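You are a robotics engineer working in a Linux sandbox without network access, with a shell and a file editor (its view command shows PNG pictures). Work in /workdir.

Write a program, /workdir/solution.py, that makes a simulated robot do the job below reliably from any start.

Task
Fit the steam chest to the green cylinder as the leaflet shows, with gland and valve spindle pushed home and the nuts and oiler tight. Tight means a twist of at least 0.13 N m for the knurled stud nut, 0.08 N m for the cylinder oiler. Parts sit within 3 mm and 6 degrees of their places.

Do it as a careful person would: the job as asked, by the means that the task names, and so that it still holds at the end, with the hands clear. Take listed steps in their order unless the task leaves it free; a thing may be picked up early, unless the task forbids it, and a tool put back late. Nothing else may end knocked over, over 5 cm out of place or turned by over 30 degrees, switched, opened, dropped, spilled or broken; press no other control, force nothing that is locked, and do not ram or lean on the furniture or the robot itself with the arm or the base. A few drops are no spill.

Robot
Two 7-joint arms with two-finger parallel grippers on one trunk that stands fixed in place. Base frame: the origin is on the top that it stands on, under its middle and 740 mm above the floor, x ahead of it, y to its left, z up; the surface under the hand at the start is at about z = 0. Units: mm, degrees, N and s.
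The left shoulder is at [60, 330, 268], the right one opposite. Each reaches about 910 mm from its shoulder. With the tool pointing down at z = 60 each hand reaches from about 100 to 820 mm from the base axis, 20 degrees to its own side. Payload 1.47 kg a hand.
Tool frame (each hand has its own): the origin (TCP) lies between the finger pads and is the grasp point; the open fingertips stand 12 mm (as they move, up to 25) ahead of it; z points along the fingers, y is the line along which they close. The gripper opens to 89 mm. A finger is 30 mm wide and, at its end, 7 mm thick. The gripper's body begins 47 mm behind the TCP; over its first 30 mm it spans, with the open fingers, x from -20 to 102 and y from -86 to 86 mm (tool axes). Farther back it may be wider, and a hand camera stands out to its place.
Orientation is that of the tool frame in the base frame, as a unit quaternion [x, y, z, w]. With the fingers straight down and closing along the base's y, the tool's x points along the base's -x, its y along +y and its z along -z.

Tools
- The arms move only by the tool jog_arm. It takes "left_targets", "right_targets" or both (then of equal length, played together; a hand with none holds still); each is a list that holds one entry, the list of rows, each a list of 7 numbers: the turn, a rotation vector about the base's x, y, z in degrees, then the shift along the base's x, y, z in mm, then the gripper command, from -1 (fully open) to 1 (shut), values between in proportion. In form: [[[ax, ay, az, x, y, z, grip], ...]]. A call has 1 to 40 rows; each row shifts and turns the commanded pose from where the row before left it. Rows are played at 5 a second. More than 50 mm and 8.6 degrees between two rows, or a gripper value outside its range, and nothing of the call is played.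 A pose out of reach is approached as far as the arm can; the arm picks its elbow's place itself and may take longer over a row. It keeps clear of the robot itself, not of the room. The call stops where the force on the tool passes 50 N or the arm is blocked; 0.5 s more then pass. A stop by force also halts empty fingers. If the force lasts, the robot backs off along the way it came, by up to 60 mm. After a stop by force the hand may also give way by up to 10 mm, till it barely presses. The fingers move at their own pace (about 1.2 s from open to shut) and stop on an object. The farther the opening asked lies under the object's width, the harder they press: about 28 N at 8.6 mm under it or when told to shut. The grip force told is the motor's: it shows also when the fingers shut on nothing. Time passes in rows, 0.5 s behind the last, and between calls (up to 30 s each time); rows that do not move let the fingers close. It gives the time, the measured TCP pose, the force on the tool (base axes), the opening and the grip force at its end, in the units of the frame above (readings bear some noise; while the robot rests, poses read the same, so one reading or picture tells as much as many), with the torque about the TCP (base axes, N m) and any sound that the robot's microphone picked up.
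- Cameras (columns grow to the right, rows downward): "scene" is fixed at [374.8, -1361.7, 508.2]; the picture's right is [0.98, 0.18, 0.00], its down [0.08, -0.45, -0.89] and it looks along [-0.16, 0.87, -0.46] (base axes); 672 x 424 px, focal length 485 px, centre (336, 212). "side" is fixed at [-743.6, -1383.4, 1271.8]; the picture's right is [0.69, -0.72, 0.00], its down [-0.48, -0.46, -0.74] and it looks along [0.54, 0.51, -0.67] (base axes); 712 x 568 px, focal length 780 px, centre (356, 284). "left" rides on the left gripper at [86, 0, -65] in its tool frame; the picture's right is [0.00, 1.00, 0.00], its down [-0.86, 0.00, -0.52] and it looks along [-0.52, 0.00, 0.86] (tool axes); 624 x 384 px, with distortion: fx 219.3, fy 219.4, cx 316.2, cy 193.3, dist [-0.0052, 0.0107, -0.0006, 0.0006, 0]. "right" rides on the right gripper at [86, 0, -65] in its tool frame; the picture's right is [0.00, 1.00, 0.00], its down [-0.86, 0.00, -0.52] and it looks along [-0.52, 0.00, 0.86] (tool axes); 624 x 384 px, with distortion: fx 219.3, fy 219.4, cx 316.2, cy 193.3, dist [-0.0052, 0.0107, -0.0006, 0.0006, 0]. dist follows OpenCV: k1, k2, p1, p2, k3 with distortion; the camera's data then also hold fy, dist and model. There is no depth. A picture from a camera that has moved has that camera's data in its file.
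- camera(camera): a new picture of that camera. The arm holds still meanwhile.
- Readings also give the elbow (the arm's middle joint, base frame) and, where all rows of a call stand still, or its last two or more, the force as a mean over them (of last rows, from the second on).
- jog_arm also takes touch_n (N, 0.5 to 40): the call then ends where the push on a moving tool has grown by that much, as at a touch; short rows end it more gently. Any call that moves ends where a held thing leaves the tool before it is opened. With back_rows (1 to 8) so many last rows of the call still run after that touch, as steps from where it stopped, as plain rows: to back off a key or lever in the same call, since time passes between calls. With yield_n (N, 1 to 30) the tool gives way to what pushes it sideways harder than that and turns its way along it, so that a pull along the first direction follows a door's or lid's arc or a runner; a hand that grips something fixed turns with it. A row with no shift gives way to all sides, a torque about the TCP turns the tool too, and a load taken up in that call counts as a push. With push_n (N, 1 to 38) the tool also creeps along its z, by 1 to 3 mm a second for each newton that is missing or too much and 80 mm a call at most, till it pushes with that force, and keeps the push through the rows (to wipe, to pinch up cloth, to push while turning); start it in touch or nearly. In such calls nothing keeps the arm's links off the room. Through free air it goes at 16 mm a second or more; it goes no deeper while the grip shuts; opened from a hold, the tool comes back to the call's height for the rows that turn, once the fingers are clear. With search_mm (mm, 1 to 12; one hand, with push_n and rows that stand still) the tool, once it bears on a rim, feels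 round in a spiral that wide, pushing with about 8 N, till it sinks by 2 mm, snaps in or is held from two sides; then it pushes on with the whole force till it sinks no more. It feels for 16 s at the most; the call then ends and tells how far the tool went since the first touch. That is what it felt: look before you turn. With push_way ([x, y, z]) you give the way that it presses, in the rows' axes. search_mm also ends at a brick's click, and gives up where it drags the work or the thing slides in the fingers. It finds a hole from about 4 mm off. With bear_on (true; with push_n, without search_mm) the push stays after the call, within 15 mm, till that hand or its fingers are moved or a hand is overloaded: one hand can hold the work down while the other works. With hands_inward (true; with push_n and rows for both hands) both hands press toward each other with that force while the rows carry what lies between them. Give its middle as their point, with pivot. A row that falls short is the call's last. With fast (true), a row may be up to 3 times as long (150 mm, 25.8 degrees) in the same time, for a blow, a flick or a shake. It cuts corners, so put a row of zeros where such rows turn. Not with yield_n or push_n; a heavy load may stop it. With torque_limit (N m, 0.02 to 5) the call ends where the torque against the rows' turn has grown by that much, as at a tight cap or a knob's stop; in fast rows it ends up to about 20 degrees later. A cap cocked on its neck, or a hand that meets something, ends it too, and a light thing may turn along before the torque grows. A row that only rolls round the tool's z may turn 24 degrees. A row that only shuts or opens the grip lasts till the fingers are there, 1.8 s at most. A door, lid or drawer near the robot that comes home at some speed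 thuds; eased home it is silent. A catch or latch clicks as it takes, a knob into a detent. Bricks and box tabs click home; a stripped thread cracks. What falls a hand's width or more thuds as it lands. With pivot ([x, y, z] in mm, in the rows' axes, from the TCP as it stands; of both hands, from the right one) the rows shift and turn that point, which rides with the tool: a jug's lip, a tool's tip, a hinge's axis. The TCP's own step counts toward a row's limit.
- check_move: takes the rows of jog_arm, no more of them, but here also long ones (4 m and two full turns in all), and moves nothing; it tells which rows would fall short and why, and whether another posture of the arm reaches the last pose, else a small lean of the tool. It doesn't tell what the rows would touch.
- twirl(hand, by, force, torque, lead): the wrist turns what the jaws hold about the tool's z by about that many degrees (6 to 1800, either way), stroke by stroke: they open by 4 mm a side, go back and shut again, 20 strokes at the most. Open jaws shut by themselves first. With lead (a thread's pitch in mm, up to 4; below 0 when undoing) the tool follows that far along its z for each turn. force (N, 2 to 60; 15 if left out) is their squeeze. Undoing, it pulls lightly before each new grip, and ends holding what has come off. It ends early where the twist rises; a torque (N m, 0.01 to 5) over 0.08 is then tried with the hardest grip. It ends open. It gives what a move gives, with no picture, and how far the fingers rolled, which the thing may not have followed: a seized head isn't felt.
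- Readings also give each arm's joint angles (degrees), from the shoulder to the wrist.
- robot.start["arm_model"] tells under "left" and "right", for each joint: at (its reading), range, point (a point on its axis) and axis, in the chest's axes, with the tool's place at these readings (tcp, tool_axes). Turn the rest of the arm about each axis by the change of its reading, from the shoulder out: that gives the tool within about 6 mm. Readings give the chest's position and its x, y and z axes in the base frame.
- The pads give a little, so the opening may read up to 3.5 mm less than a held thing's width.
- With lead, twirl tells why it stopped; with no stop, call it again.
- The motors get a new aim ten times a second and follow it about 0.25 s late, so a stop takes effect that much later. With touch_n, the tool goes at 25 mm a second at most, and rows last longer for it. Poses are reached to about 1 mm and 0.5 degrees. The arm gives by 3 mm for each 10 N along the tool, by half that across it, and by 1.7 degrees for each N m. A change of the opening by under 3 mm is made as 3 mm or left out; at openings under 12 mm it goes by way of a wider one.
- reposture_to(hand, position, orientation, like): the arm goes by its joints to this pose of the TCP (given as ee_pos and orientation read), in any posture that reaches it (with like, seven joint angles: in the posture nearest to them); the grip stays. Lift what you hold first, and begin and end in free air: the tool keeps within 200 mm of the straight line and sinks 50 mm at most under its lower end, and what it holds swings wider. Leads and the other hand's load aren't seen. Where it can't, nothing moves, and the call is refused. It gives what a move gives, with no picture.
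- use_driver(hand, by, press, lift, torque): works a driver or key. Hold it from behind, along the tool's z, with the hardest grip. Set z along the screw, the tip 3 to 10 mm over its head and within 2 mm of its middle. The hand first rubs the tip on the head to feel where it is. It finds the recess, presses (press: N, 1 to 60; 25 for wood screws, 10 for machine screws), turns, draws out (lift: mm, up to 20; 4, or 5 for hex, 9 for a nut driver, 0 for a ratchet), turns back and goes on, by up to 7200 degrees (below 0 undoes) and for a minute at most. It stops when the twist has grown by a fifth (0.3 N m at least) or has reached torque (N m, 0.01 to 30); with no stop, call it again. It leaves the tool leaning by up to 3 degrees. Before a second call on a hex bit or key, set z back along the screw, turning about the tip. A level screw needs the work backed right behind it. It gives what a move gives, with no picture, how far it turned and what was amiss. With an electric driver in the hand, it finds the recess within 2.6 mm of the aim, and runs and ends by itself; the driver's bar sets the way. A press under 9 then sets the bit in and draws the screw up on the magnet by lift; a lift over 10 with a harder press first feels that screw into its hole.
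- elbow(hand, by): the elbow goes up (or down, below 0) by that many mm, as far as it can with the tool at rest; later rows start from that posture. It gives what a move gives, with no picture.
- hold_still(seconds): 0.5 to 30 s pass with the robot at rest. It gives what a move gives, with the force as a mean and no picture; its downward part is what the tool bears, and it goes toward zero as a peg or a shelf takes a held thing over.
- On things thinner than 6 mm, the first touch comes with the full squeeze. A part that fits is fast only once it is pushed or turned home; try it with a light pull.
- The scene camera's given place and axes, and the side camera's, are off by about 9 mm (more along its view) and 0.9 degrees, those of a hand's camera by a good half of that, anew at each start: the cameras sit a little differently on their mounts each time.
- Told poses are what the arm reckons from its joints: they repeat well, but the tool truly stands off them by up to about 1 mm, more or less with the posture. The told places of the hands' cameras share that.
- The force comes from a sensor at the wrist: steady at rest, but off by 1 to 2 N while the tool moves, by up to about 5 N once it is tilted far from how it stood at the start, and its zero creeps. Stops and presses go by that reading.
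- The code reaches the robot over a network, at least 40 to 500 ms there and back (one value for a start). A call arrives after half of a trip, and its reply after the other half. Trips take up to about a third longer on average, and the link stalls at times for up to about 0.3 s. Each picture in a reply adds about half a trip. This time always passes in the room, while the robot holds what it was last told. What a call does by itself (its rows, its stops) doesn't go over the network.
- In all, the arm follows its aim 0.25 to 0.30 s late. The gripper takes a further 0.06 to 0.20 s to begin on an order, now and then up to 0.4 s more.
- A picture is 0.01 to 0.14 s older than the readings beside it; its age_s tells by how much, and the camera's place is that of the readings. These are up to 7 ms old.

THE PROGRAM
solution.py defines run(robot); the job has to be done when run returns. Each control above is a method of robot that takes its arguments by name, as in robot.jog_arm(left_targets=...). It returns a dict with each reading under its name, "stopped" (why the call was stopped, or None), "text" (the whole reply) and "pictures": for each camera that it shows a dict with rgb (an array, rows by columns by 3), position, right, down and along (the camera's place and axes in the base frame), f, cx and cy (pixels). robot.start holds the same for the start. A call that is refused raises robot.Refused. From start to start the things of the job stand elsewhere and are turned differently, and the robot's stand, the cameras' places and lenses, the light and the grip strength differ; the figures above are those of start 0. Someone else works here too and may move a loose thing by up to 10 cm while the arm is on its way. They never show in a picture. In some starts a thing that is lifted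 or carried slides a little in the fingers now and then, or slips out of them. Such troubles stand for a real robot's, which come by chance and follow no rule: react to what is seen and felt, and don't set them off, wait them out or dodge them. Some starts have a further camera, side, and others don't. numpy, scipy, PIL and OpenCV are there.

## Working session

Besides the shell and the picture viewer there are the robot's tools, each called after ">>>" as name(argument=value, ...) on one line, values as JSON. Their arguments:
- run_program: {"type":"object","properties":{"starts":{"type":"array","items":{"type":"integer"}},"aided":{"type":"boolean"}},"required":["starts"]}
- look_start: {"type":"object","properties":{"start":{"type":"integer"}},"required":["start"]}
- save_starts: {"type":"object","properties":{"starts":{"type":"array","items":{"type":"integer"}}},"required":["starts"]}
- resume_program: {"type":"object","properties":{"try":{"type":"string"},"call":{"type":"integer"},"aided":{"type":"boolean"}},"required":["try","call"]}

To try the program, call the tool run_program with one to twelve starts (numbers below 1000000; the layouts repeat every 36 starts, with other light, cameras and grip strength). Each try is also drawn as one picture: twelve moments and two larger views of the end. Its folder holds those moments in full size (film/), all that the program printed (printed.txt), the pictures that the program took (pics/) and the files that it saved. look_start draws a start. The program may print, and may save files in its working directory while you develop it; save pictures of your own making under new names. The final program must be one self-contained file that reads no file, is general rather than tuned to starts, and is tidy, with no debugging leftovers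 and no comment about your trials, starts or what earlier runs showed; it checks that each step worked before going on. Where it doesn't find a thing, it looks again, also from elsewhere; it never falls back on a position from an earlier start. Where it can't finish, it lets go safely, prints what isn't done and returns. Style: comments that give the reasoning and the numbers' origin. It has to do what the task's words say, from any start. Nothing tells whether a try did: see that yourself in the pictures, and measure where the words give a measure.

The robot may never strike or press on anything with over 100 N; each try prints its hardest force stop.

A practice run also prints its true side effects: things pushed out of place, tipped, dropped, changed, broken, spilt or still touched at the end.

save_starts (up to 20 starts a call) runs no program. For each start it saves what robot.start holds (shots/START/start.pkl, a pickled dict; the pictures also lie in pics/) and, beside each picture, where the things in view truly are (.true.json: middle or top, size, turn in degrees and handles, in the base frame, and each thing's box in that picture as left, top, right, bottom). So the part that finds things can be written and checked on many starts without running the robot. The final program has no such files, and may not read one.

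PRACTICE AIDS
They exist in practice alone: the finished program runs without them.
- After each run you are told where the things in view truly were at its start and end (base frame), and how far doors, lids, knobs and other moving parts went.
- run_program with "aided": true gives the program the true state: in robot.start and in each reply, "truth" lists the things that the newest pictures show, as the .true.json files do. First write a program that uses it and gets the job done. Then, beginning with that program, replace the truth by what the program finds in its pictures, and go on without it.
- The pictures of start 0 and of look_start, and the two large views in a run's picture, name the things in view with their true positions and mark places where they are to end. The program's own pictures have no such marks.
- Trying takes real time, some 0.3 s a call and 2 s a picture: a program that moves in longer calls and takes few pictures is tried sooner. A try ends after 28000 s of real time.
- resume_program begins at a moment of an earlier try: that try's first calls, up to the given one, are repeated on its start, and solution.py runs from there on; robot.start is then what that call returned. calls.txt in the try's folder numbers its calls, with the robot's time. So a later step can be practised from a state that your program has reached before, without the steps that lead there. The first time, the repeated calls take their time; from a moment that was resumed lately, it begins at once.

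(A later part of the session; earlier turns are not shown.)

```bash
cd /workdir && grep -n "twirl\|TIGHT" runs/045_start0/log.txt runs/045_start13/log.txt | sed 's/runs.045_start//; s/the twist at the wrist rose to the torque asked for/ROSE/g; s/, /,/g; s/  */ /g; s/.force.: 20,//; s/ e \[[^]]*\]//; s/log.txt:[0-9]*://' | grep -v "# twirl" | cut -c1-215
```

```text
0/416 900s twirl r {'by': 1200,'torque': 0.16,'lead': 0.8} [ 317.4 -525.2 149. -0.9 -0. 0.6] F [0.3,-0.6,0.4] T [0.08,0.04,0.01] w 28.1 J7 144.1 el 559 ['fingers rolled: 930.0','strokes: 6']
0/417 962s twirl r {'by': 1200,'torque': 0.16,'lead': 0.8} [ 317.6 -525.5 146.7 -61.4 -0.4 1.1] F [0.1,-0.2,0.3] T [0.01,0.02,0.02] w 27.5 J7 175.3 el 522 ['fingers rolled: 960.0','strokes: 6']
0/418 1005s twirl r {'by': 1200,'torque': 0.16,'lead': 0.8} [ 316.8 -525. 145.3 137. -0.1 -0.8] F [-0.1,-0.5,0.4] T [0.05,-0.01,0.01] w 27.5 J7 1.5 el 559 ROSE ['fingers rolled: 259.0','strokes: 5']
0/419 1017s twirl r {'by': 1200,'torque': 0.16,'lead': 0.8} [ 317.1 -525.2 145.2 133.7 -0.1 -0.7] F [0.1,-0.1,0.1] T [0.0,0.02,0.01] w 27.5 J7 4.9 el 559 ROSE ['fingers rolled: 2.0','strokes: 2']
0/ # TIGHT nut 1 [121.0]
0/444 1129s twirl r {'by': 1200,'torque': 0.16,'lead': 0.8} [ 273.7 -444.7 147.3 -70.8 -0.1 0.5] F [0.2,-0.1,0.6] T [0.0,0.05,0.01] w 26.5 J7 175.4 el 370 ['fingers rolled: 1030.0','strokes: 7']
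0/445 1189s twirl r {'by': 1200,'torque': 0.16,'lead': 0.8} [ 274.1 -444.5 145.8 -71.4 0. 0.6] F [-0.2,-0.2,0.2] T [0.0,-0.02,0.02] w 26.7 J7 175.4 el 364 ['fingers rolled: 900.0','strokes: 6']
0/446 1224s twirl r {'by': 1200,'torque': 0.16,'lead': 0.8} [ 274.4 -445.3 145.4 112.2 -0. -0.6] F [-0.1,0.2,0.1] T [-0.05,-0.01,0.01] w 26.7 J7 28.0 el 512 ROSE ['fingers rolled: 197.0','strokes: 4']
0/447 1237s twirl r {'by': 1200,'torque': 0.16,'lead': 0.8} [ 274.2 -445.1 145.1 97.3 0.1 -0.4] F [-0.2,0.0,0.3] T [-0.02,-0.03,0.01] w 27.5 J7 41.2 el 510 ROSE ['fingers rolled: 12.0','strokes: 2']
0/450 1256s twirl r {'by': 120,'torque': 0.16,'lead': 0.01} [ 275.1 -445.1 144.1 -25.1 0.4 -0. ] F [-0.2,0.1,0.3] T [-0.04,-0.02,0.02] w 26.7 J7 153.9 el 493 ['fingers rolled: 120.0','strokes: 3']
0/453 1286s twirl r {'by': 120,'torque': 0.19,'lead': 0.01} [ 275. -445.4 143.3 -41.4 0.2 0.4] F [-0.2,-0.3,0.4] T [0.02,-0.02,0.01] w 27.5 J7 167.8 el 487 ['fingers rolled: 120.0','strokes: 4']
0/456 1313s twirl r {'by': 120,'torque': 0.22,'lead': 0.01} [ 274.7 -445.2 144.1 -41.4 0.3 0.4] F [-0.4,-0.4,-0.1] T [0.04,-0.05,0.01] w 26.7 J7 170.7 el 494 ['fingers rolled: 120.0','strokes: 3']
0/ # TIGHT nut 2 [-53.0,(0.16,False,-66.0),(0.19,False,-68.0),(0.22,False,-69.0)]
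0/485 1440s twirl r {'by': 1200,'torque': 0.16,'lead': 0.8} [ 274.2 -524.4 148.2 -70.9 -0.3 -0.2] F [0.1,-0.2,0.3] T [0.02,0.03,0.0] w 27.5 J7 175.4 el 489 ['fingers rolled: 970.0','strokes: 6']
0/486 1510s twirl r {'by': 1200,'torque': 0.16,'lead': 0.8} [ 274. -524.8 146.4 -72.2 -0.2 1. ] F [0.0,-0.1,0.5] T [-0.01,0.02,0.0] w 27.5 J7 175.6 el 489 ['fingers rolled: 1080.0','strokes: 7']
0/487 1534s twirl r {'by': 1200,'torque': 0.16,'lead': 0.8} [ 273.8 -524.9 146. 48. 1. -0.1] F [-0.3,-0.3,0.4] T [0.03,-0.02,0.0] w 27.5 J7 76.0 el 541 ROSE ['fingers rolled: 109.0','strokes: 3']
0/488 1548s twirl r {'by': 1200,'torque': 0.16,'lead': 0.8} [ 273.5 -524.9 145.8 28.8 1.1 -0. ] F [0.0,-0.2,0.3] T [0.01,0.01,0.01] w 26.7 J7 93.3 el 538 ROSE ['fingers rolled: 1.0','strokes: 2']
0/ # TIGHT nut 3 [-25.0]
0/514 1675s twirl r {'by': 1200,'torque': 0.16,'lead': 0.8} [ 317.8 -444.5 145.9 19.3 -0.2 0.3] F [0.2,-0.2,0.3] T [0.01,0.05,0.0] w 27.5 J7 169.0 el 489 ['fingers rolled: 1150.0','strokes: 7']
0/515 1734s twirl r {'by': 1200,'torque': 0.16,'lead': 0.8} [ 317.4 -445. 142.4 18.4 0.7 0.6] F [0.1,-0.3,-0.1] T [0.03,0.04,0.01] w 27.5 J7 169.3 el 488 ['fingers rolled: 900.0','strokes: 6']
0/517 1768s twirl r {'by': 1200,'torque': 0.16,'lead': 0.8} [ 317.7 -444.9 144.8 121.8 0.3 -0.6] F [0.3,0.0,0.3] T [-0.02,0.05,0.01] w 27.5 J7 78.9 el 410 ROSE ['fingers rolled: 110.0','strokes: 4']
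0/518 1782s twirl r {'by': 1200,'torque': 0.16,'lead': 0.8} [ 317.6 -444.9 144.5 100.9 0.2 -0.4] F [0.5,0.1,0.6] T [-0.04,0.1,0.01] w 27.5 J7 97.7 el 428 ROSE ['fingers rolled: 17.0','strokes: 2']
0/521 1795s twirl r {'by': 120,'torque': 0.16,'lead': 0.01} [ 317.6 -445.3 145.4 98. 0.3 -0.3] F [0.6,-0.1,0.3] T [0.0,0.1,0.01] w 28.1 J7 100.0 el 430 ROSE ['fingers rolled: 2.0','strokes: 2']
0/524 1809s twirl r {'by': 120,'torque': 0.19,'lead': 0.01} [ 317.3 -445.7 144.8 91.8 0.3 -0.2] F [0.1,-0.2,0.4] T [0.0,0.04,0.01] w 28.1 J7 105.7 el 436 ROSE ['fingers rolled: 1.0','strokes: 2']
0/527 1828s twirl r {'by': 120,'torque': 0.22,'lead': 0.01} [ 317.4 -444.7 145. 32. 0.4 0.1] F [0.2,0.0,0.4] T [-0.03,0.05,0.01] w 26.7 J7 159.4 el 473 ['fingers rolled: 120.0','strokes: 2']
0/ # TIGHT nut 4 [178.0,(0.16,True,177.0),(0.19,True,176.0),(0.22,False,174.0)]
0/573 2038s twirl r {'by': 1200,'torque': 0.12,'lead': 1.0} [ 295.1 -485.1 164.8 19.1 0.7 -0.5] F [0.8,-0.2,0.5] T [0.01,0.13,0.01] w 38.3 J7 160.4 el 478 ['fingers rolled: 1060.0','strokes: 7']
0/575 2061s twirl r {'by': 1200,'torque': 0.12,'lead': 1.0} [ 295.8 -485.1 165.4 -176.2 -0.5 0. ] F [0.5,0.0,0.6] T [-0.02,0.09,0.01] w 38.3 J7 15.1 el 341 ROSE ['fingers rolled: 10.0','strokes: 2']
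0/576 2074s twirl r {'by': 1200,'torque': 0.12,'lead': 1.0} [ 295.6 -485.1 165.2 178.1 -0.5 -0. ] F [0.6,0.0,0.5] T [-0.02,0.11,0.01] w 38.3 J7 20.2 el 347 ROSE ['fingers rolled: 1.0','strokes: 2']
0/579 2088s twirl r {'by': 120,'torque': 0.12,'lead': 0.01} [ 295.6 -485.2 165. 176.2 -0.5 -0.1] F [0.7,0.0,0.5] T [-0.02,0.12,0.0] w 38.3 J7 21.8 el 349 ROSE ['fingers rolled: 1.0','strokes: 2']
0/582 2103s twirl r {'by': 120,'torque': 0.15,'lead': 0.01} [ 295.8 -485.3 164.9 167.8 -0.5 -0. ] F [0.2,-0.2,0.3] T [0.01,0.05,0.01] w 38.3 J7 29.4 el 358 ROSE ['fingers rolled: 1.0','strokes: 2']
0/ # TIGHT the oiler [172.0,(0.12,True,171.0),(0.15,True,170.0)]
13/834 2556s twirl r {'by': 1200,'torque': 0.16,'lead': 0.8} [ 317.7 -125. 147.6 69.5 -0. -0.3] F [-1.2,0.1,0.0] T [0.0,-0.19,0.0] w 27.6 J7 137.5 el 554 ['fingers rolled: 1130.0','strokes: 7']
13/835 2634s twirl r {'by': 1200,'torque': 0.16,'lead': 0.8} [ 317.3 -124.9 144.7 160.7 -0.7 0.1] F [-1.0,0.0,0.2] T [0.02,-0.17,0.0] w 26.8 J7 49.0 el 556 ROSE ['fingers rolled: 1022.0','strokes: 8']
13/836 2662s twirl r {'by': 1200,'torque': 0.16,'lead': 0.8} [ 317.9 -125.1 144. -172.4 -0.9 0.3] F [-1.0,-0.1,-0.1] T [0.02,-0.16,0.0] w 27.6 J7 24.0 el 558 ROSE ['fingers rolled: 144.0','strokes: 4']
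13/ # TIGHT nut 1 [24.0]
13/865 2795s twirl r {'by': 1200,'torque': 0.16,'lead': 0.8} [275.1 -45.5 146.3 29.8 0.1 0.9] F [-0.7,0.1,0.2] T [0.0,-0.12,0.0] w 27.6 J7 175.1 el 529 ['fingers rolled: 1050.0','strokes: 7']
13/866 2865s twirl r {'by': 1200,'torque': 0.16,'lead': 0.8} [275. -45.6 142. 29. 0.5 0.9] F [-1.3,0.0,0.3] T [0.01,-0.2,0.01] w 27.6 J7 175.5 el 529 ['fingers rolled: 1080.0','strokes: 7']
13/868 2891s twirl r {'by': 1200,'torque': 0.16,'lead': 0.8} [ 275.1 -45.4 145.3 -151.3 -0.3 -0.6] F [-0.8,0.2,0.2] T [-0.02,-0.13,0.0] w 27.6 J7 13.8 el 561 ROSE ['fingers rolled: 55.0','strokes: 2']
13/869 2902s twirl r {'by': 1200,'torque': 0.16,'lead': 0.8} [ 275. -45.3 145. -154.7 -0.3 -0.5] F [-0.4,-0.2,0.1] T [0.05,-0.08,0.0] w 27.6 J7 17.3 el 561 ROSE ['fingers rolled: 2.0','strokes: 2']
13/872 2915s twirl r {'by': 120,'torque': 0.16,'lead': 0.01} [274.6 -45.5 144.3 85.5 0.6 0. ] F [-0.4,0.0,0.1] T [0.01,-0.08,0.0] w 27.6 J7 129.9 el 552 ['fingers rolled: 120.0','strokes: 2']
13/875 2942s twirl r {'by': 120,'torque': 0.19,'lead': 0.01} [275. -45.4 144.1 79.9 0.7 -0.1] F [-0.8,0.0,0.2] T [0.01,-0.13,0.0] w 27.6 J7 132.7 el 547 ['fingers rolled: 120.0','strokes: 3']
13/878 2961s twirl r {'by': 120,'torque': 0.22,'lead': 0.01} [275.2 -45.7 144.8 79.9 0.6 0.1] F [-1.1,0.1,0.3] T [-0.01,-0.18,0.0] w 26.8 J7 133.1 el 548 ['fingers rolled: 120.0','strokes: 2']
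13/ # TIGHT nut 2 [-167.0,(0.16,False,-172.0),(0.19,False,-173.0),(0.22,False,-174.0)]
13/924 3176s twirl r {'by': 1200,'torque': 0.16,'lead': 0.8} [ 275.4 -125.2 145.8 19.6 -0.1 0.8] F [-0.8,0.3,0.0] T [-0.03,-0.14,0.01] w 28.0 J7 174.6 el 510 ['fingers rolled: 970.0','strokes: 6']
13/925 3236s twirl r {'by': 1200,'torque': 0.16,'lead': 0.8} [ 274.4 -125.7 143. 19.4 0.3 0.9] F [-0.8,0.1,0.1] T [0.0,-0.13,0.0] w 27.6 J7 173.7 el 507 ['fingers rolled: 900.0','strokes: 6']
13/927 3281s twirl r {'by': 1200,'torque': 0.16,'lead': 0.8} [ 274.9 -125.5 144.4 -176.7 -0.4 -0.9] F [-1.1,0.4,0.0] T [-0.05,-0.18,0.01] w 26.8 J7 29.2 el 545 ROSE ['fingers rolled: 285.0','strokes: 5']
13/928 3299s twirl r {'by': 1200,'torque': 0.16,'lead': 0.8} [ 274.8 -125.3 143.7 139.8 0.1 -0.6] F [-1.1,0.0,-0.1] T [0.02,-0.17,0.01] w 28.0 J7 68.3 el 540 ROSE ['fingers rolled: 88.0','strokes: 3']
13/ # TIGHT nut 3 [86.0]
13/985 3506s twirl r {'by': 1200,'torque': 0.16,'lead': 0.8} [317.7 -45.6 146.1 29.3 0.8 0.5] F [-1.1,0.4,-0.6] T [-0.05,-0.18,0.01] w 27.6 J7 175.4 el 542 ['fingers rolled: 1170.0','strokes: 7']
13/986 3565s twirl r {'by': 1200,'torque': 0.16,'lead': 0.8} [317.6 -45.7 143.1 28.2 1.1 0.4] F [-1.0,0.6,-0.7] T [-0.08,-0.16,0.01] w 27.6 J7 175.5 el 540 ['fingers rolled: 900.0','strokes: 6']
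13/988 3600s twirl r {'by': 1200,'torque': 0.16,'lead': 0.8} [317.7 -45.5 143.6 136.9 0.5 -0.7] F [-1.1,0.4,-0.7] T [-0.04,-0.17,0.01] w 26.8 J7 79.7 el 561 ROSE ['fingers rolled: 97.0','strokes: 4']
13/989 3612s twirl r {'by': 1200,'torque': 0.16,'lead': 0.8} [317.9 -45.6 143.4 133. 0.5 -0.5] F [-0.8,0.1,-0.5] T [0.0,-0.12,0.01] w 28.0 J7 83.6 el 561 ROSE ['fingers rolled: 1.0','strokes: 2']
13/992 3630s twirl r {'by': 120,'torque': 0.16,'lead': 0.01} [317.6 -45.4 143.8 135.6 0.2 -0.7] F [-1.0,0.3,-0.4] T [-0.03,-0.16,0.02] w 27.6 J7 81.8 el 561 ROSE ['fingers rolled: 47.0','strokes: 2']
13/995 3665s twirl r {'by': 120,'torque': 0.19,'lead': 0.01} [317. -45.3 143.6 133.1 -0.2 -0.5] F [-1.5,0.6,-0.6] T [-0.07,-0.22,0.01] w 27.6 J7 82.3 el 559 ['fingers rolled: 120.0','strokes: 5']
13/998 3693s twirl r {'by': 120,'torque': 0.22,'lead': 0.01} [318.1 -46.1 143.2 132.6 0.1 -0.7] F [-1.3,0.4,-0.7] T [-0.05,-0.2,0.01] w 27.6 J7 85.3 el 562 ['fingers rolled: 120.0','strokes: 4']
13/ # TIGHT nut 4 [169.0,(0.16,True,168.0),(0.19,False,166.0),(0.22,False,165.0)]
13/1429 6176s twirl r {'by': 1200,'torque': 0.12,'lead': 1.0} [ 296.5 -84.2 166.4 -116.1 0.4 0.9] F [-1.3,0.2,0.4] T [-0.02,-0.19,0.0] w 38.4 J7 -24.4 el 558 ROSE ['fingers rolled: 1057.0','strokes: 8']
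13/1430 6188s twirl r {'by': 1200,'torque': 0.12,'lead': 1.0} [ 296.6 -84.2 166.3 -119.7 0.4 0.9] F [-1.5,0.1,0.2] T [-0.02,-0.21,0.0] w 38.4 J7 -20.9 el 558 ROSE ['fingers rolled: 2.0','strokes: 2']
13/1433 6202s twirl r {'by': 120,'torque': 0.12,'lead': 0.01} [ 296.6 -83.8 165.2 -123.7 0.4 1. ] F [-1.5,-0.2,0.3] T [0.04,-0.21,0.0] w 38.4 J7 -17.0 el 558 ROSE ['fingers rolled: 2.0','strokes: 2']
13/1436 6216s twirl r {'by': 120,'torque': 0.15,'lead': 0.01} [ 296.5 -84.1 165.1 -130.8 0.4 0.9] F [-1.5,0.0,0.5] T [-0.01,-0.22,0.01] w 38.4 J7 -10.4 el 558 ROSE ['fingers rolled: 2.0','strokes: 2']
13/ # TIGHT the oiler [-3.0,(0.12,True,-3.0),(0.15,True,-5.0)]
```

```bash
cd /workdir && dev/L 045_start5 5 190 | grep -v "^[0-9]* check" | head -42
```

```text
===== 5 the valve spindle cpu 46 real 508
208 391s r 29 [ 278.5 -390.3 88.3 88.4 20.2 -0. ] e [-0.2 -0.5 -1.4] F [0.3,0.2,-0.7] T [0.0,0.07,0.05] w 29.2 J7 37.2 el 548 
209 camera right
211 394s r 1 [ 278. -378.5 89. 88.9 20. -0.1] e [-0.3 -0.2 -0.7] F [0.2,0.1,-0.7] T [0.0,0.03,0.05] w 29.2 J7 38.4 el 544 
 # grasp spindle (array([0.,1.,0.]),15) [ 278.27 -378.3 34.72 88.88 20. 0. ] 0
212 398s r 14 {'touch_n': 6} [ 278.4 -378.1 35.1 88.9 20.1 -0. ] e [0.1 0.2 0.4] F [0.3,0.3,-0.4] T [-0.03,0.06,0.06] w 29.2 J7 33.3 el 562 
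213 400s r 1 [ 278.4 -378.1 35.2 89. 20. -0.1] e [0.1 0.2 0.4] F [0.4,0.2,-0.5] T [-0.03,0.07,0.06] w 14.5 J7 33.3 el 562 
214 401s r 3 [ 277.9 -378.7 42.4 88.8 20. -0.1] e [-0.4 -0.4 -0.4] F [0.2,0.2,-1.3] T [-0.03,0.03,0.04] w 14.5 J7 34.2 el 561 
215 402s r 3 [ 277.9 -378.8 65.1 89. 20. -0.1] e [-0.3 -0.5 0.4] F [0.3,0.2,-1.1] T [-0.05,0.05,0.05] w 14.5 J7 35.9 el 553 
217 406s r 13 [295.7 -31.4 183.5 89.7 19.8 0.1] e [0. 1.4 0.2] F [0.3,0.4,-1.1] T [-0.04,0.04,0.04] w 14.5 J7 93.0 el 503 
218 camera right
 # assembly [294.3 17.02 -0.15 -88.37 -0.01 -0.01] 0.19 307
 # assembly [300.79 41.8 0.11 -77.92 0. 0.05] 0.52 269
219 412s r 8 [ 293.9 -179.7 183.1 89.7 19. 0. ] e [-0. -0.2 -0.2] F [-0.1,0.5,-1.1] T [-0.08,0.01,0.02] w 14.5 J7 76.9 el 483 
220 416s r 16 {'touch_n': 5} [ 293.8 -179.2 103.3 89.7 19. 0. ] e [-0.1 0.3 -0.7] F [0.3,0.3,-1.0] T [-0.05,0.05,0.05] w 14.5 J7 69.7 el 514 
221 camera right
 # assembly [298.11 18.59 0.85 -89.02 0.01 0.01] 0.37 89
 # assembly [303.39 44.58 0.48 -81.25 -0. 0.02] 0.67 81
222 420s r 3 [ 331.2 -144.1 104.9 98.5 18.5 0. ] e [ 0. -1. -0.6] F [0.3,0.1,-1.0] T [-0.03,0.06,0.05] w 14.5 J7 66.9 el 545 
223 422s r 1 {'touch_n': 5} [ 331.2 -144.1 104.9 98.5 18.5 0. ] e [ 0. -1. -0.6] F [0.3,0.2,-1.1] T [-0.03,0.05,0.05] w 14.5 J7 66.9 el 545 
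224 423s r 1 [ 331.1 -142.9 105.1 98.5 18.5 0. ] e [-0. -0.5 -0.3] F [0.4,0.2,-1.2] T [-0.03,0.07,0.05] w 14.5 J7 67.0 el 545 
225 430s r 40 {'touch_n': 3} [ 325.4 -107.3 105.3 98.8 18.7 -0.1] e [ 1.5 -11.9 -0.1] F [1.0,-0.2,-0.5] T [0.05,0.08,0.0] w 14.5 J7 71.6 el 547 stopped in row 32: TOUCH
 # slide spindle 73.8 [ 0.6 -0.4 0.7 0.08 0.01 -0.05]
226 436s r 24 {'push_n': 3,'push_way': [-0.15,0.99,-0.0]} [ 324.4 -104.3 106. 98.5 18.3 -0.2] e [-1. 3. 0.7] F [2.0,-2.9,-0.1] T [-0.09,0.03,-0.01] w 14.5 J7 72.8 el 546 
227 437s r 1 [ 324.4 -104.3 106. 98.6 18.4 -0.2] e [-0.7 -0.1 0.5] F [2.0,-3.1,-0.2] T [-0.07,0.03,0.0] w 14.5 J7 72.8 el 546 
228 438s r 40 {'touch_n': 3} [ 324.5 -104.1 106. 98.7 18.4 -0.1] e [ 6.6 -46.7 0.5] F [0.7,-0.3,-0.9] T [-0.02,0.06,0.04] w 14.5 J7 72.7 el 547 stopped in row 4: TOUCH
 # slide spindle 70.5 [ 0.3 -0.5 0.3 0.01 -0.01 -0.01]
229 444s r 24 {'push_n': 3,'push_way': [-0.15,0.99,-0.0]} [ 324.9 -103.4 106.5 98.8 18.5 0.1] e [0.4 0.7 0.5] F [1.2,-2.9,-0.1] T [-0.08,0.07,0.07] w 14.5 J7 72.7 el 547 
230 445s r 1 [ 324.9 -103.3 106.5 98.8 18.5 0.1] e [0.4 0.2 0.3] F [1.1,-2.8,0.0] T [-0.08,0.05,0.07] w 14.5 J7 72.7 el 547 
231 447s r 40 {'touch_n': 3} [ 325.3 -103.1 106.8 98.8 18.6 0. ] e [ 8.1 -46.7 0.6] F [0.7,-0.7,-1.0] T [-0.08,0.05,0.05] w 14.5 J7 72.8 el 547 stopped in row 4: TOUCH
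 # slide spindle 69.6 [ 0.3 -0.9 0.2 -0.05 -0.02 0. ]
232 452s r 24 {'push_n': 3,'push_way': [-0.15,0.99,-0.0]} [ 324.8 -103.2 106.8 98.6 18.6 0.1] e [-0.5 -0.1 0. ] F [1.2,-2.9,-0.2] T [-0.1,0.06,0.08] w 14.5 J7 73.0 el 547 
233 453s r 1 [ 324.8 -103.2 106.8 98.6 18.6 0.1] e [-0.6 -0.1 -0.2] F [1.1,-2.9,-0.3] T [-0.08,0.03,0.08] w 14.5 J7 73.0 el 547 
234 455s r 40 {'touch_n': 3} [ 325. -103. 107. 98.6 18.6 0.1] e [ 6.9 -47.1 0. ] F [0.6,-0.8,-1.0] T [-0.06,0.05,0.05] w 14.5 J7 73.0 el 547 stopped in row 3: TOUCH
 # slide spindle 69.5 [ 0.2 -1. 0.2 -0.03 -0.02 0. ]
235 461s r 24 {'push_n': 3,'push_way': [-0.15,0.99,-0.0]} [ 325.1 -103. 106.4 98.6 18.7 0.1] e [ 0.1 -0. -0.6] F [0.8,-2.0,-0.5] T [-0.04,0.05,0.08] w 14.5 J7 72.9 el 548 
236 464s r 40 {'touch_n': 3} [ 324.9 -103.1 106.6 98.6 18.7 0.1] e [ 7.1 -47.2 -0.4] F [0.6,-0.9,-0.9] T [-0.05,0.06,0.08] w 14.5 J7 72.9 el 548 stopped in row 3: TOUCH
 # slide spindle 69.6 [ 0.2 -1.1 0.3 -0.02 -0.01 0.03]
237 470s r 24 {'push_n': 3,'push_way': [-0.15,0.99,-0.0]} [ 325.2 -102.8 107.2 98.5 18.5 0.1] e [0.3 0.3 0.6] F [1.3,-2.9,-0.1] T [-0.04,0.09,0.09] w 14.5 J7 73.4 el 548 
238 471s r 1 [ 325.2 -102.8 107.1 98.6 18.6 0.1] e [0.3 0. 0.3] F [1.3,-2.7,-0.2] T [-0.08,0.09,0.1] w 14.5 J7 73.4 el 548 
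239 473s r 40 {'touch_n': 3} [ 325.2 -102.7 107.3 98.6 18.6 0.1] e [ 7.5 -47. 0.5] F [0.8,-0.8,-1.1] T [-0.07,0.06,0.06] w 14.5 J7 73.4 el 548 stopped in row 4: TOUCH
 # slide spindle 69.2 [ 0.4 -1. 0.1 -0.04 -0.01 0.01]
```

```bash
cd /workdir; ls; wc -l src/*.py; ls runs | tail -20; ls dev
```

```text
dev
pics
runs
shots
solution.py
src
start0
   434 src/a_shapes.py
   296 src/b_edges.py
   366 src/c_find.py
   313 src/d_motion.py
   136 src/e_plan.py
   445 src/f_job.py
   295 src/g_steps.py
  2285 total
042_start8
043_start8
044_start1
044_start37
044_start41
044_start44
044_start5
044_start56
045_start0
045_start12
045_start13
045_start14
045_start15
045_start17
045_start20
045_start3
045_start41
045_start44
045_start5
045_start8
L
aid.py
b.sh
base0.py
base1.py
ed.py
handpic.py
lay.py
lib.py
m.png
m1.py
m2.py
m3.py
m4.py
m5.py
m6.py
m7.py
meas.py
mont.py
mp.py
n1.py
n2.py
n3.py
n4.py
pk2png.py
q1.py
q2.py
q3.py
q4.py
q5.py
q6.py
q7.py
q8.py
r1.py
r2.py
r3.py
r4.py
r5.py
r6.py
run.py
shim.py
t10.py
t11.py
t12.py
t13.py
t14.py
t15.py
t16.py
t17.py
t18.py
t19.py
t20.py
t21.py
t22.py
t24.py
t25.py
t26.py
t27.py
t28.py
t29.py
t30.py
t31.py
t32.py
t33.py
t34.py
t9.py
u1.py
u2.py
w1.py
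w2.py
w3.py
x1.py
x2.py
x3.py
x4.py
y1.py
y2.py
```

```bash
cd /workdir; cat src/g_steps.py
```

```text
# ------------------------------------------------------------------------------------------
# The assembly
# ------------------------------------------------------------------------------------------
def any_yaw(place, step):
    return [pose(place, yaw) for yaw in range(0, 360, step)]


def any_roll(place):
    return [pose(place, roll=roll) for roll in range(0, 360, 60)]


# A step of the leaflet, in the cylinder's frame. The part goes to one of its seats along way,
# from lead mm before it, where it is still 4 to 6 mm clear. It counts as fitted within slack of
# its seat. One that is screwed on goes the last mm on a thread, until it takes the twist.
Step = collections.namedtuple("Step", "name kind seats way lead slack thread pitch twist",
                              defaults=(0, 0, 0))
STEPS = [
    Step("the first gasket", "gasket", any_yaw(78 * Z, 180), -Z, 56, (2, 2, 1.5)),
    # The chest's window leaves the valve 1 mm on either side.
    Step("the slide valve", "valve", any_yaw(78 * Z, 180), -Z, 8, (1.3, 0.9, 1.5)),
    Step("the chest", "chest", [pose(80 * Z)], -Z, 54, (2, 2, 1.5)),
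    Step("the gland", "gland", any_roll((48, 0, 93)), -X, 18, (2.5, 2.5, 2.5)),
    Step("the valve spindle", "spindle", any_roll((62, 0, 93)), -X, 110, (3, 2.5, 2.5)),
    Step("the second gasket", "gasket", any_yaw(106 * Z, 180), -Z, 28, (2, 2, 2)),
    Step("the cover", "cover", any_yaw(108 * Z, 180), -Z, 26, (2, 2, 2)),
    # The twists are 0.03 to 0.04 N m over those asked for, as the wrist's reading scatters by 0.02.
    *(Step(f"nut {number}", "nut", any_yaw(stud + 116 * Z, 30), -Z, 18, (2.5, 2.5, 2), 5, 0.8, 0.16)
      for number, stud in enumerate(STUDS, 1)),
    Step("the oiler", "oiler", any_yaw(126 * Z, 30), -Z, 12, (2.5, 2.5, 2), 3.5, 1.0, 0.12),
]


class Job(Bench):
    # ---- where a part stands, compared with its seat -------------------------------------
    def offset(self, part, step):
        """The seat nearest to a part, and the part's shift and angle from it. A part with many
        seats is round, and may stand turned any way about its axis."""
        at = inv(self.cylinder.pose) @ part.pose
        seat = min(step.seats, key=lambda seat: norm(difference(seat, at)[1]))
        shift, degrees = difference(seat, at)
        return seat, shift, norm(np.cross(degrees, step.way) if len(step.seats) > 2 else degrees)

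    def seated(self, part, step, more_slack=0):
        _, shift, angle = self.offset(part, step)
        beyond = np.clip(shift @ step.way, 0, 2)        # it can't be: that is the camera's error
        return (np.abs(shift - beyond * step.way) - more_slack < step.slack).all() and angle < 4

    def on_its_way(self, part, step):
        """Whether a part is on its studs or in its bore, so that it can't be lifted away."""
        _, shift, angle = self.offset(part, step)
        return step.kind != "valve" and angle < 10 and norm(np.cross(shift, step.way)) < 4 \
            and -4 < -shift @ step.way < step.lead - 5

    def look_at_seat(self, arm, seat, grip, then=()):
        """A picture with the seat under the camera and any load out of the line of sight. The
        hand is turned as it is for fitting, so that the arm's errors are much the same."""
        at = self.cylinder.pose @ seat
        tool = rigid((at @ grip)[:3, :3], at[:3, 3]) @ pose((-45, 0, -80))
        self.go(arm, self.clear_of_ground(arm, tool), then)
        return arm.look()

    def measure_at_seat(self, view, part, step):
        """Find a part at its seat or on the way there; returns whether it shows. Only the valve
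        has no guide, and can be far off sideways."""
        seat, others = self.offset(part, step)[0], self.things()
        x, y, z = self.cylinder.pose[:3, :3].T
        way, reach = self.cylinder.pose[:3, :3] @ step.way, min(step.lead - 5, 30) / 2
        part.pose = self.cylinder.pose @ seat
        if step.kind == "valve":
            view.scan(part, lattice((x, 18, 0.5), (y, 5, 0.5)), lattice((z, 6, 2)), others)
            spread = [1, 1, 0.3, 0.3, 0.3, 1.5]
        else:
            view.scan(part, lattice((way, reach, 0.5), (y, 0.5, 0.5)) - reach * way, [ORIGIN], others)
            spread = [0.7, 0.7, 0.7, 1, 1, 1]
        fit_edges([view], {part: spread}, others, reaches=(2, 1.5))
        edges = view.support(part, others)
        colours = likeness(view, part, view.unhidden([view.arm.holding] * bool(view.arm.holding)))
        note("seated", part.kind, *self.offset(part, step)[1:], round(edges, 2), round(colours, 2))
        return edges > 0.45 and edges + colours > 0.9

    def in_place(self, part, step, first_views=(), more_slack=0):
        """Whether one of two looks shows a part in its place."""
        sides = heading(self.cylinder.pose[:, 0]) + np.array([0, 45, -45, 90, -90])
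        for view in itertools.islice(itertools.chain(first_views,
                                                     self.views_of(part.centre, sides)), 2):
            self.measure_assembly(view)
            part.lost = not self.measure_at_seat(view, part, step)
            if not part.lost and self.seated(part, step, more_slack):
                return True
        return False

    # ---- bringing a part to its seat -----------------------------------------------------
    def tool_before(self, arm, step, seat, distance):
        """Where the tool is when its load is that far from its seat."""
        return self.cylinder.pose @ pose(-distance * step.way) @ seat @ inv(arm.in_hand)

    def distance_left(self, arm, step, seat):
        return float((seat - inv(self.cylinder.pose) @ arm.tool @ arm.in_hand)[:3, 3] @ step.way)

    def take_aim(self, arm, step, seat):
        """Carry the load to the start of its way, measuring it and the assembly as it nears."""
        view = self.look_at_seat(arm, seat, inv(arm.in_hand), [
            self.tool_before(arm, step, seat, distance) for distance in (step.lead, 0)])
        for again in (step.way[2] == 0, False):     # a level way starts far from that view
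            self.measure_load(view)
            self.measure_assembly(view)
            start = self.tool_before(arm, step, seat, step.lead)
            arm.move(moved(start, max(arm.aim[2, 3] - start[2, 3], 0) * Z), step=20)
            arm.way_out = start
            if not arm.move(start, step=5, touch_n=5):
                arm.true_up(start)
            if not again:
                break
            view = arm.look()

    def slide_in(self, arm, step, seat, stop):
        """Advance the load at 6 mm a second until it bears, or is stop mm from its seat. The
        play on the studs is 0.7 mm and the arm is no truer than that, so a part often catches;
        from there on it is steered by feel alone. Returns whether it got there."""
        way, zero = self.cylinder.pose[:3, :3] @ step.way, arm.wrench
        left, catches = self.distance_left(arm, step, seat), 0
        for _ in range(12):
            before = left
            arm.shift((left - (stop or -2)) * way, step=1.2, touch_n=3, touching=True)
            arm.relax(zero, way)
            left = self.distance_left(arm, step, seat)
            note("slide", step.kind, round(left, 1), (arm.wrench - zero).ravel())
            catches = catches + 1 if left > before - 1 else 1
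            # The distance is good to 2 mm or so; in doubt, a part is there if it goes no farther.
            arrived = left < stop + (1.8 if catches == 1 else 3.5)
            if arrived or catches > 4:
                break
            # Before it has entered, a part may be farther off than its play.
            arm.wiggle(way, 1.4 + 0.4 * (catches - 1) * (left > step.lead - 8))
            arm.relax(zero, way)
        if arrived and step.way[2] == 0:
            # Push it home, with half of the force that would shift the cylinder. Then ease
            # off, or it would spring back when let go.
            arm.press([arm.aim] * 6, 6, way)
            arm.shift(0.3 * min((arm.force - zero[0]) @ way, 0) * way, touching=True)
            note("eased", round(self.distance_left(arm, step, seat), 1), (arm.wrench - zero).ravel())
        return arrived

    def insert(self, plan, step, seat):
        """Bring the held part to its seat, or to the start of its thread."""
        arm = plan.arm
        for _ in range(3):
            if arm.way_out is None:
                self.take_aim(arm, step, seat)
            if self.slide_in(arm, step, seat, step.thread or plan.lift):
                return
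            self.withdraw(arm)
        raise Setback(f"the {step.kind} catches on its way in")

    def screw_down(self, plan, step, seat):
        """Turn the part between the fingers until it takes the twist twice running."""
        arm, planned, tight = plan.arm, inv(plan.grip), 0
        shift, degrees = difference(arm.in_hand, planned)
        arm.holding = arm.way_out = None
        if norm(shift) > 2 or norm(degrees[:2]) > 2:
            # It has slid in the fingers, which have to turn about its axis.
            part_at, arm.in_hand = arm.tool @ arm.in_hand, planned
            arm.grip(plan.opening)
            arm.move(part_at @ plan.grip, step=2, angle=2, touch_n=6, touching=True)
        for _ in range(8):
            # The fingers follow the pitch even if the part does not. They must not come to rub
            # on the cover, which would pass for the twist.
            left = self.distance_left(arm, step, seat)
            if left < 0:
                arm.shift((0.5 - left) * Z, touching=True)
            tight = tight + 1 if arm.twirl(1200, step.twist, step.pitch) else 0
            note("twirl", round(self.distance_left(arm, step, seat), 1), tight)
            if tight == 2:
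                return
        raise Setback(f"the {step.kind} does not get tight")

    def bring(self, part, step):
        """Take a part, fit it and let go. Returns a view of it."""
        seats = [self.offset(part, step)[0]] if self.on_its_way(part, step) else step.seats
        plan, seat = self.fetch(part, [pose(-part.miss) @ at for at in seats], step.twist > 0)
        arm = plan.arm
        if not self.on_its_way(part, step):
            self.lift(arm)
            self.insert(plan, step, seat)
        elif self.distance_left(arm, step, seat) > (step.thread or plan.lift) + 1:
            arm.way_out = self.tool_before(arm, step, seat, step.lead)
            self.insert(plan, step, seat)
        if step.twist:
            self.screw_down(plan, step, seat)
        self.let_go(arm)
        part.pose, arm.opening = self.cylinder.pose @ seat, FULL_OPENING
        return self.look_at_seat(arm, seat, plan.grip)

    def push_home(self, part, step):
        """Push the gland or the spindle in with the edge of the shut fingers, whose tips reach
        5 mm below its axis. Returns a view of it."""
        seat, out = step.seats[0], max(self.offset(part, step)[1][0], 0)
        end = part.shape.corners[:, 0].max()
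        grips = [tool_pose((end + 15, 0, tip_reach(0) - 5), yaw) for yaw in (180, 0)]
        for arm, grip in sorted(itertools.product(self.arms, grips), key=lambda option: (
                option[0].strain(self.cylinder.pose @ seat @ option[1]) + 40 * option[0].parked)):
            self.use(arm)
            arm.opening, arm.in_hand = 0, inv(grip)
            start, home = (self.tool_before(arm, step, seat, d) for d in (out + 8, 0))
            if arm.travel(moved(start, 30 * Z), self.ground(), [start, home]):
                if not arm.move(start, step=4, touch_n=5):
                    self.slide_in(arm, step, seat, 0)
                arm.shift(4 * self.cylinder.pose[:3, 0], step=2, touching=True)
                arm.shift(30 * Z, step=10, touching=True)
                arm.opening = FULL_OPENING
                return self.look_at_seat(arm, seat, grip)
        raise Setback(f"neither arm can get at the {step.kind}")

    # ---- the job as a whole --------------------------------------------------------------
    def unfit(self, part):
        self.fitted.remove(part)
        self.parts.append(part)
        part.step = None

    def review(self):
        """Nothing holds the valve, or the gland without the spindle, so they may be knocked out
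        of place. Then what has been fitted since is taken off again."""
        for part in self.fitted:
            last = part is self.fitted[-1]
            if (part.kind == "valve" or part.kind == "gland" and last) \
                    and not self.in_place(part, part.step, more_slack=0 if last else 1):
                while self.fitted[-1] is not part:
                    top, step = self.fitted[-1], self.fitted[-1].step
                    self.unfit(top)
                    arm = self.fetch(top, [self.offset(top, step)[0]], False)[0].arm
                    arm.way_out = moved(arm.aim, -step.lead * self.cylinder.pose[:3, :3] @ step.way)
                    self.clear_hands()
                self.unfit(part)
                raise Setback(f"the {part.kind} has been knocked out of place")

    def fit(self, step, again):
        part, views = self.choose(step.kind), []
        # The second gasket can't be picked off the chest, so it is the last chance for a review.
        if not perched(part) and (len(self.fitted) == 5 or len(self.fitted) < 5 and again):
            self.review()
        if step.way[2] == 0 and self.on_its_way(part, step):
            views = [self.push_home(part, step)]
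        elif step.twist or not self.seated(part, step):
            views = [self.bring(part, step)]
        if not self.in_place(part, step, views):
            if step.kind == "valve" and views and not part.lost:
                # The same grip would err the same way, so the next try allows for most of it.
                part.miss = np.clip(part.miss + 0.7 * self.offset(part, step)[1], -2, 2) * (1, 1, 0)
            raise Setback(f"the {step.kind} is not in its place")
        self.parts.remove(part)
        self.fitted.append(part)
        part.step = step
        if step is STEPS[-1]:
            # The gland and the spindle are only pushed in, and can work out while the nuts are
            # tightened. So the spindle, whose head bears on the gland, is pushed home once more.
            spindle = self.fitted[4]
            self.unfit(spindle)
            self.in_place(spindle, STEPS[4])

    def undone(self):
        return [step for step in STEPS if not any(part.step is step for part in self.fitted)]

    def work(self, errors):
        """Go through the steps. After a setback the hands are cleared, and the step is taken up
        again from what is seen then, ten times at the most."""
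        setbacks, trouble = collections.Counter(), False
        while self.undone() and max(setbacks.values(), default=0) < 10:
            step = self.undone()[0]
            note("=====", len(self.fitted) + 1, step.name)
            try:
                if trouble:
                    self.clear_hands()
                if not self.ready:
                    self.set_up()
                self.fit(step, setbacks[step.name] > 0)
                trouble = False
            except errors as error:
                print(f"Setback with {step.name}: {error}.")
                note("SETBACK", error)
                setbacks[step.name] += 1
                trouble = True


def run(robot):
    job, errors = Job(robot), (Setback, robot.Refused)
    job.work(errors)
    for tidy_up in (job.clear_hands, *(functools.partial(job.park, arm) for arm in job.arms)):
        try:
            tidy_up()
        except errors as error:
            print(f"While clearing the hands: {error}.")
    undone = ", ".join(step.name for step in job.undone())
    print(f"Not fitted: {undone}." if undone else "The steam chest is fitted.")
```

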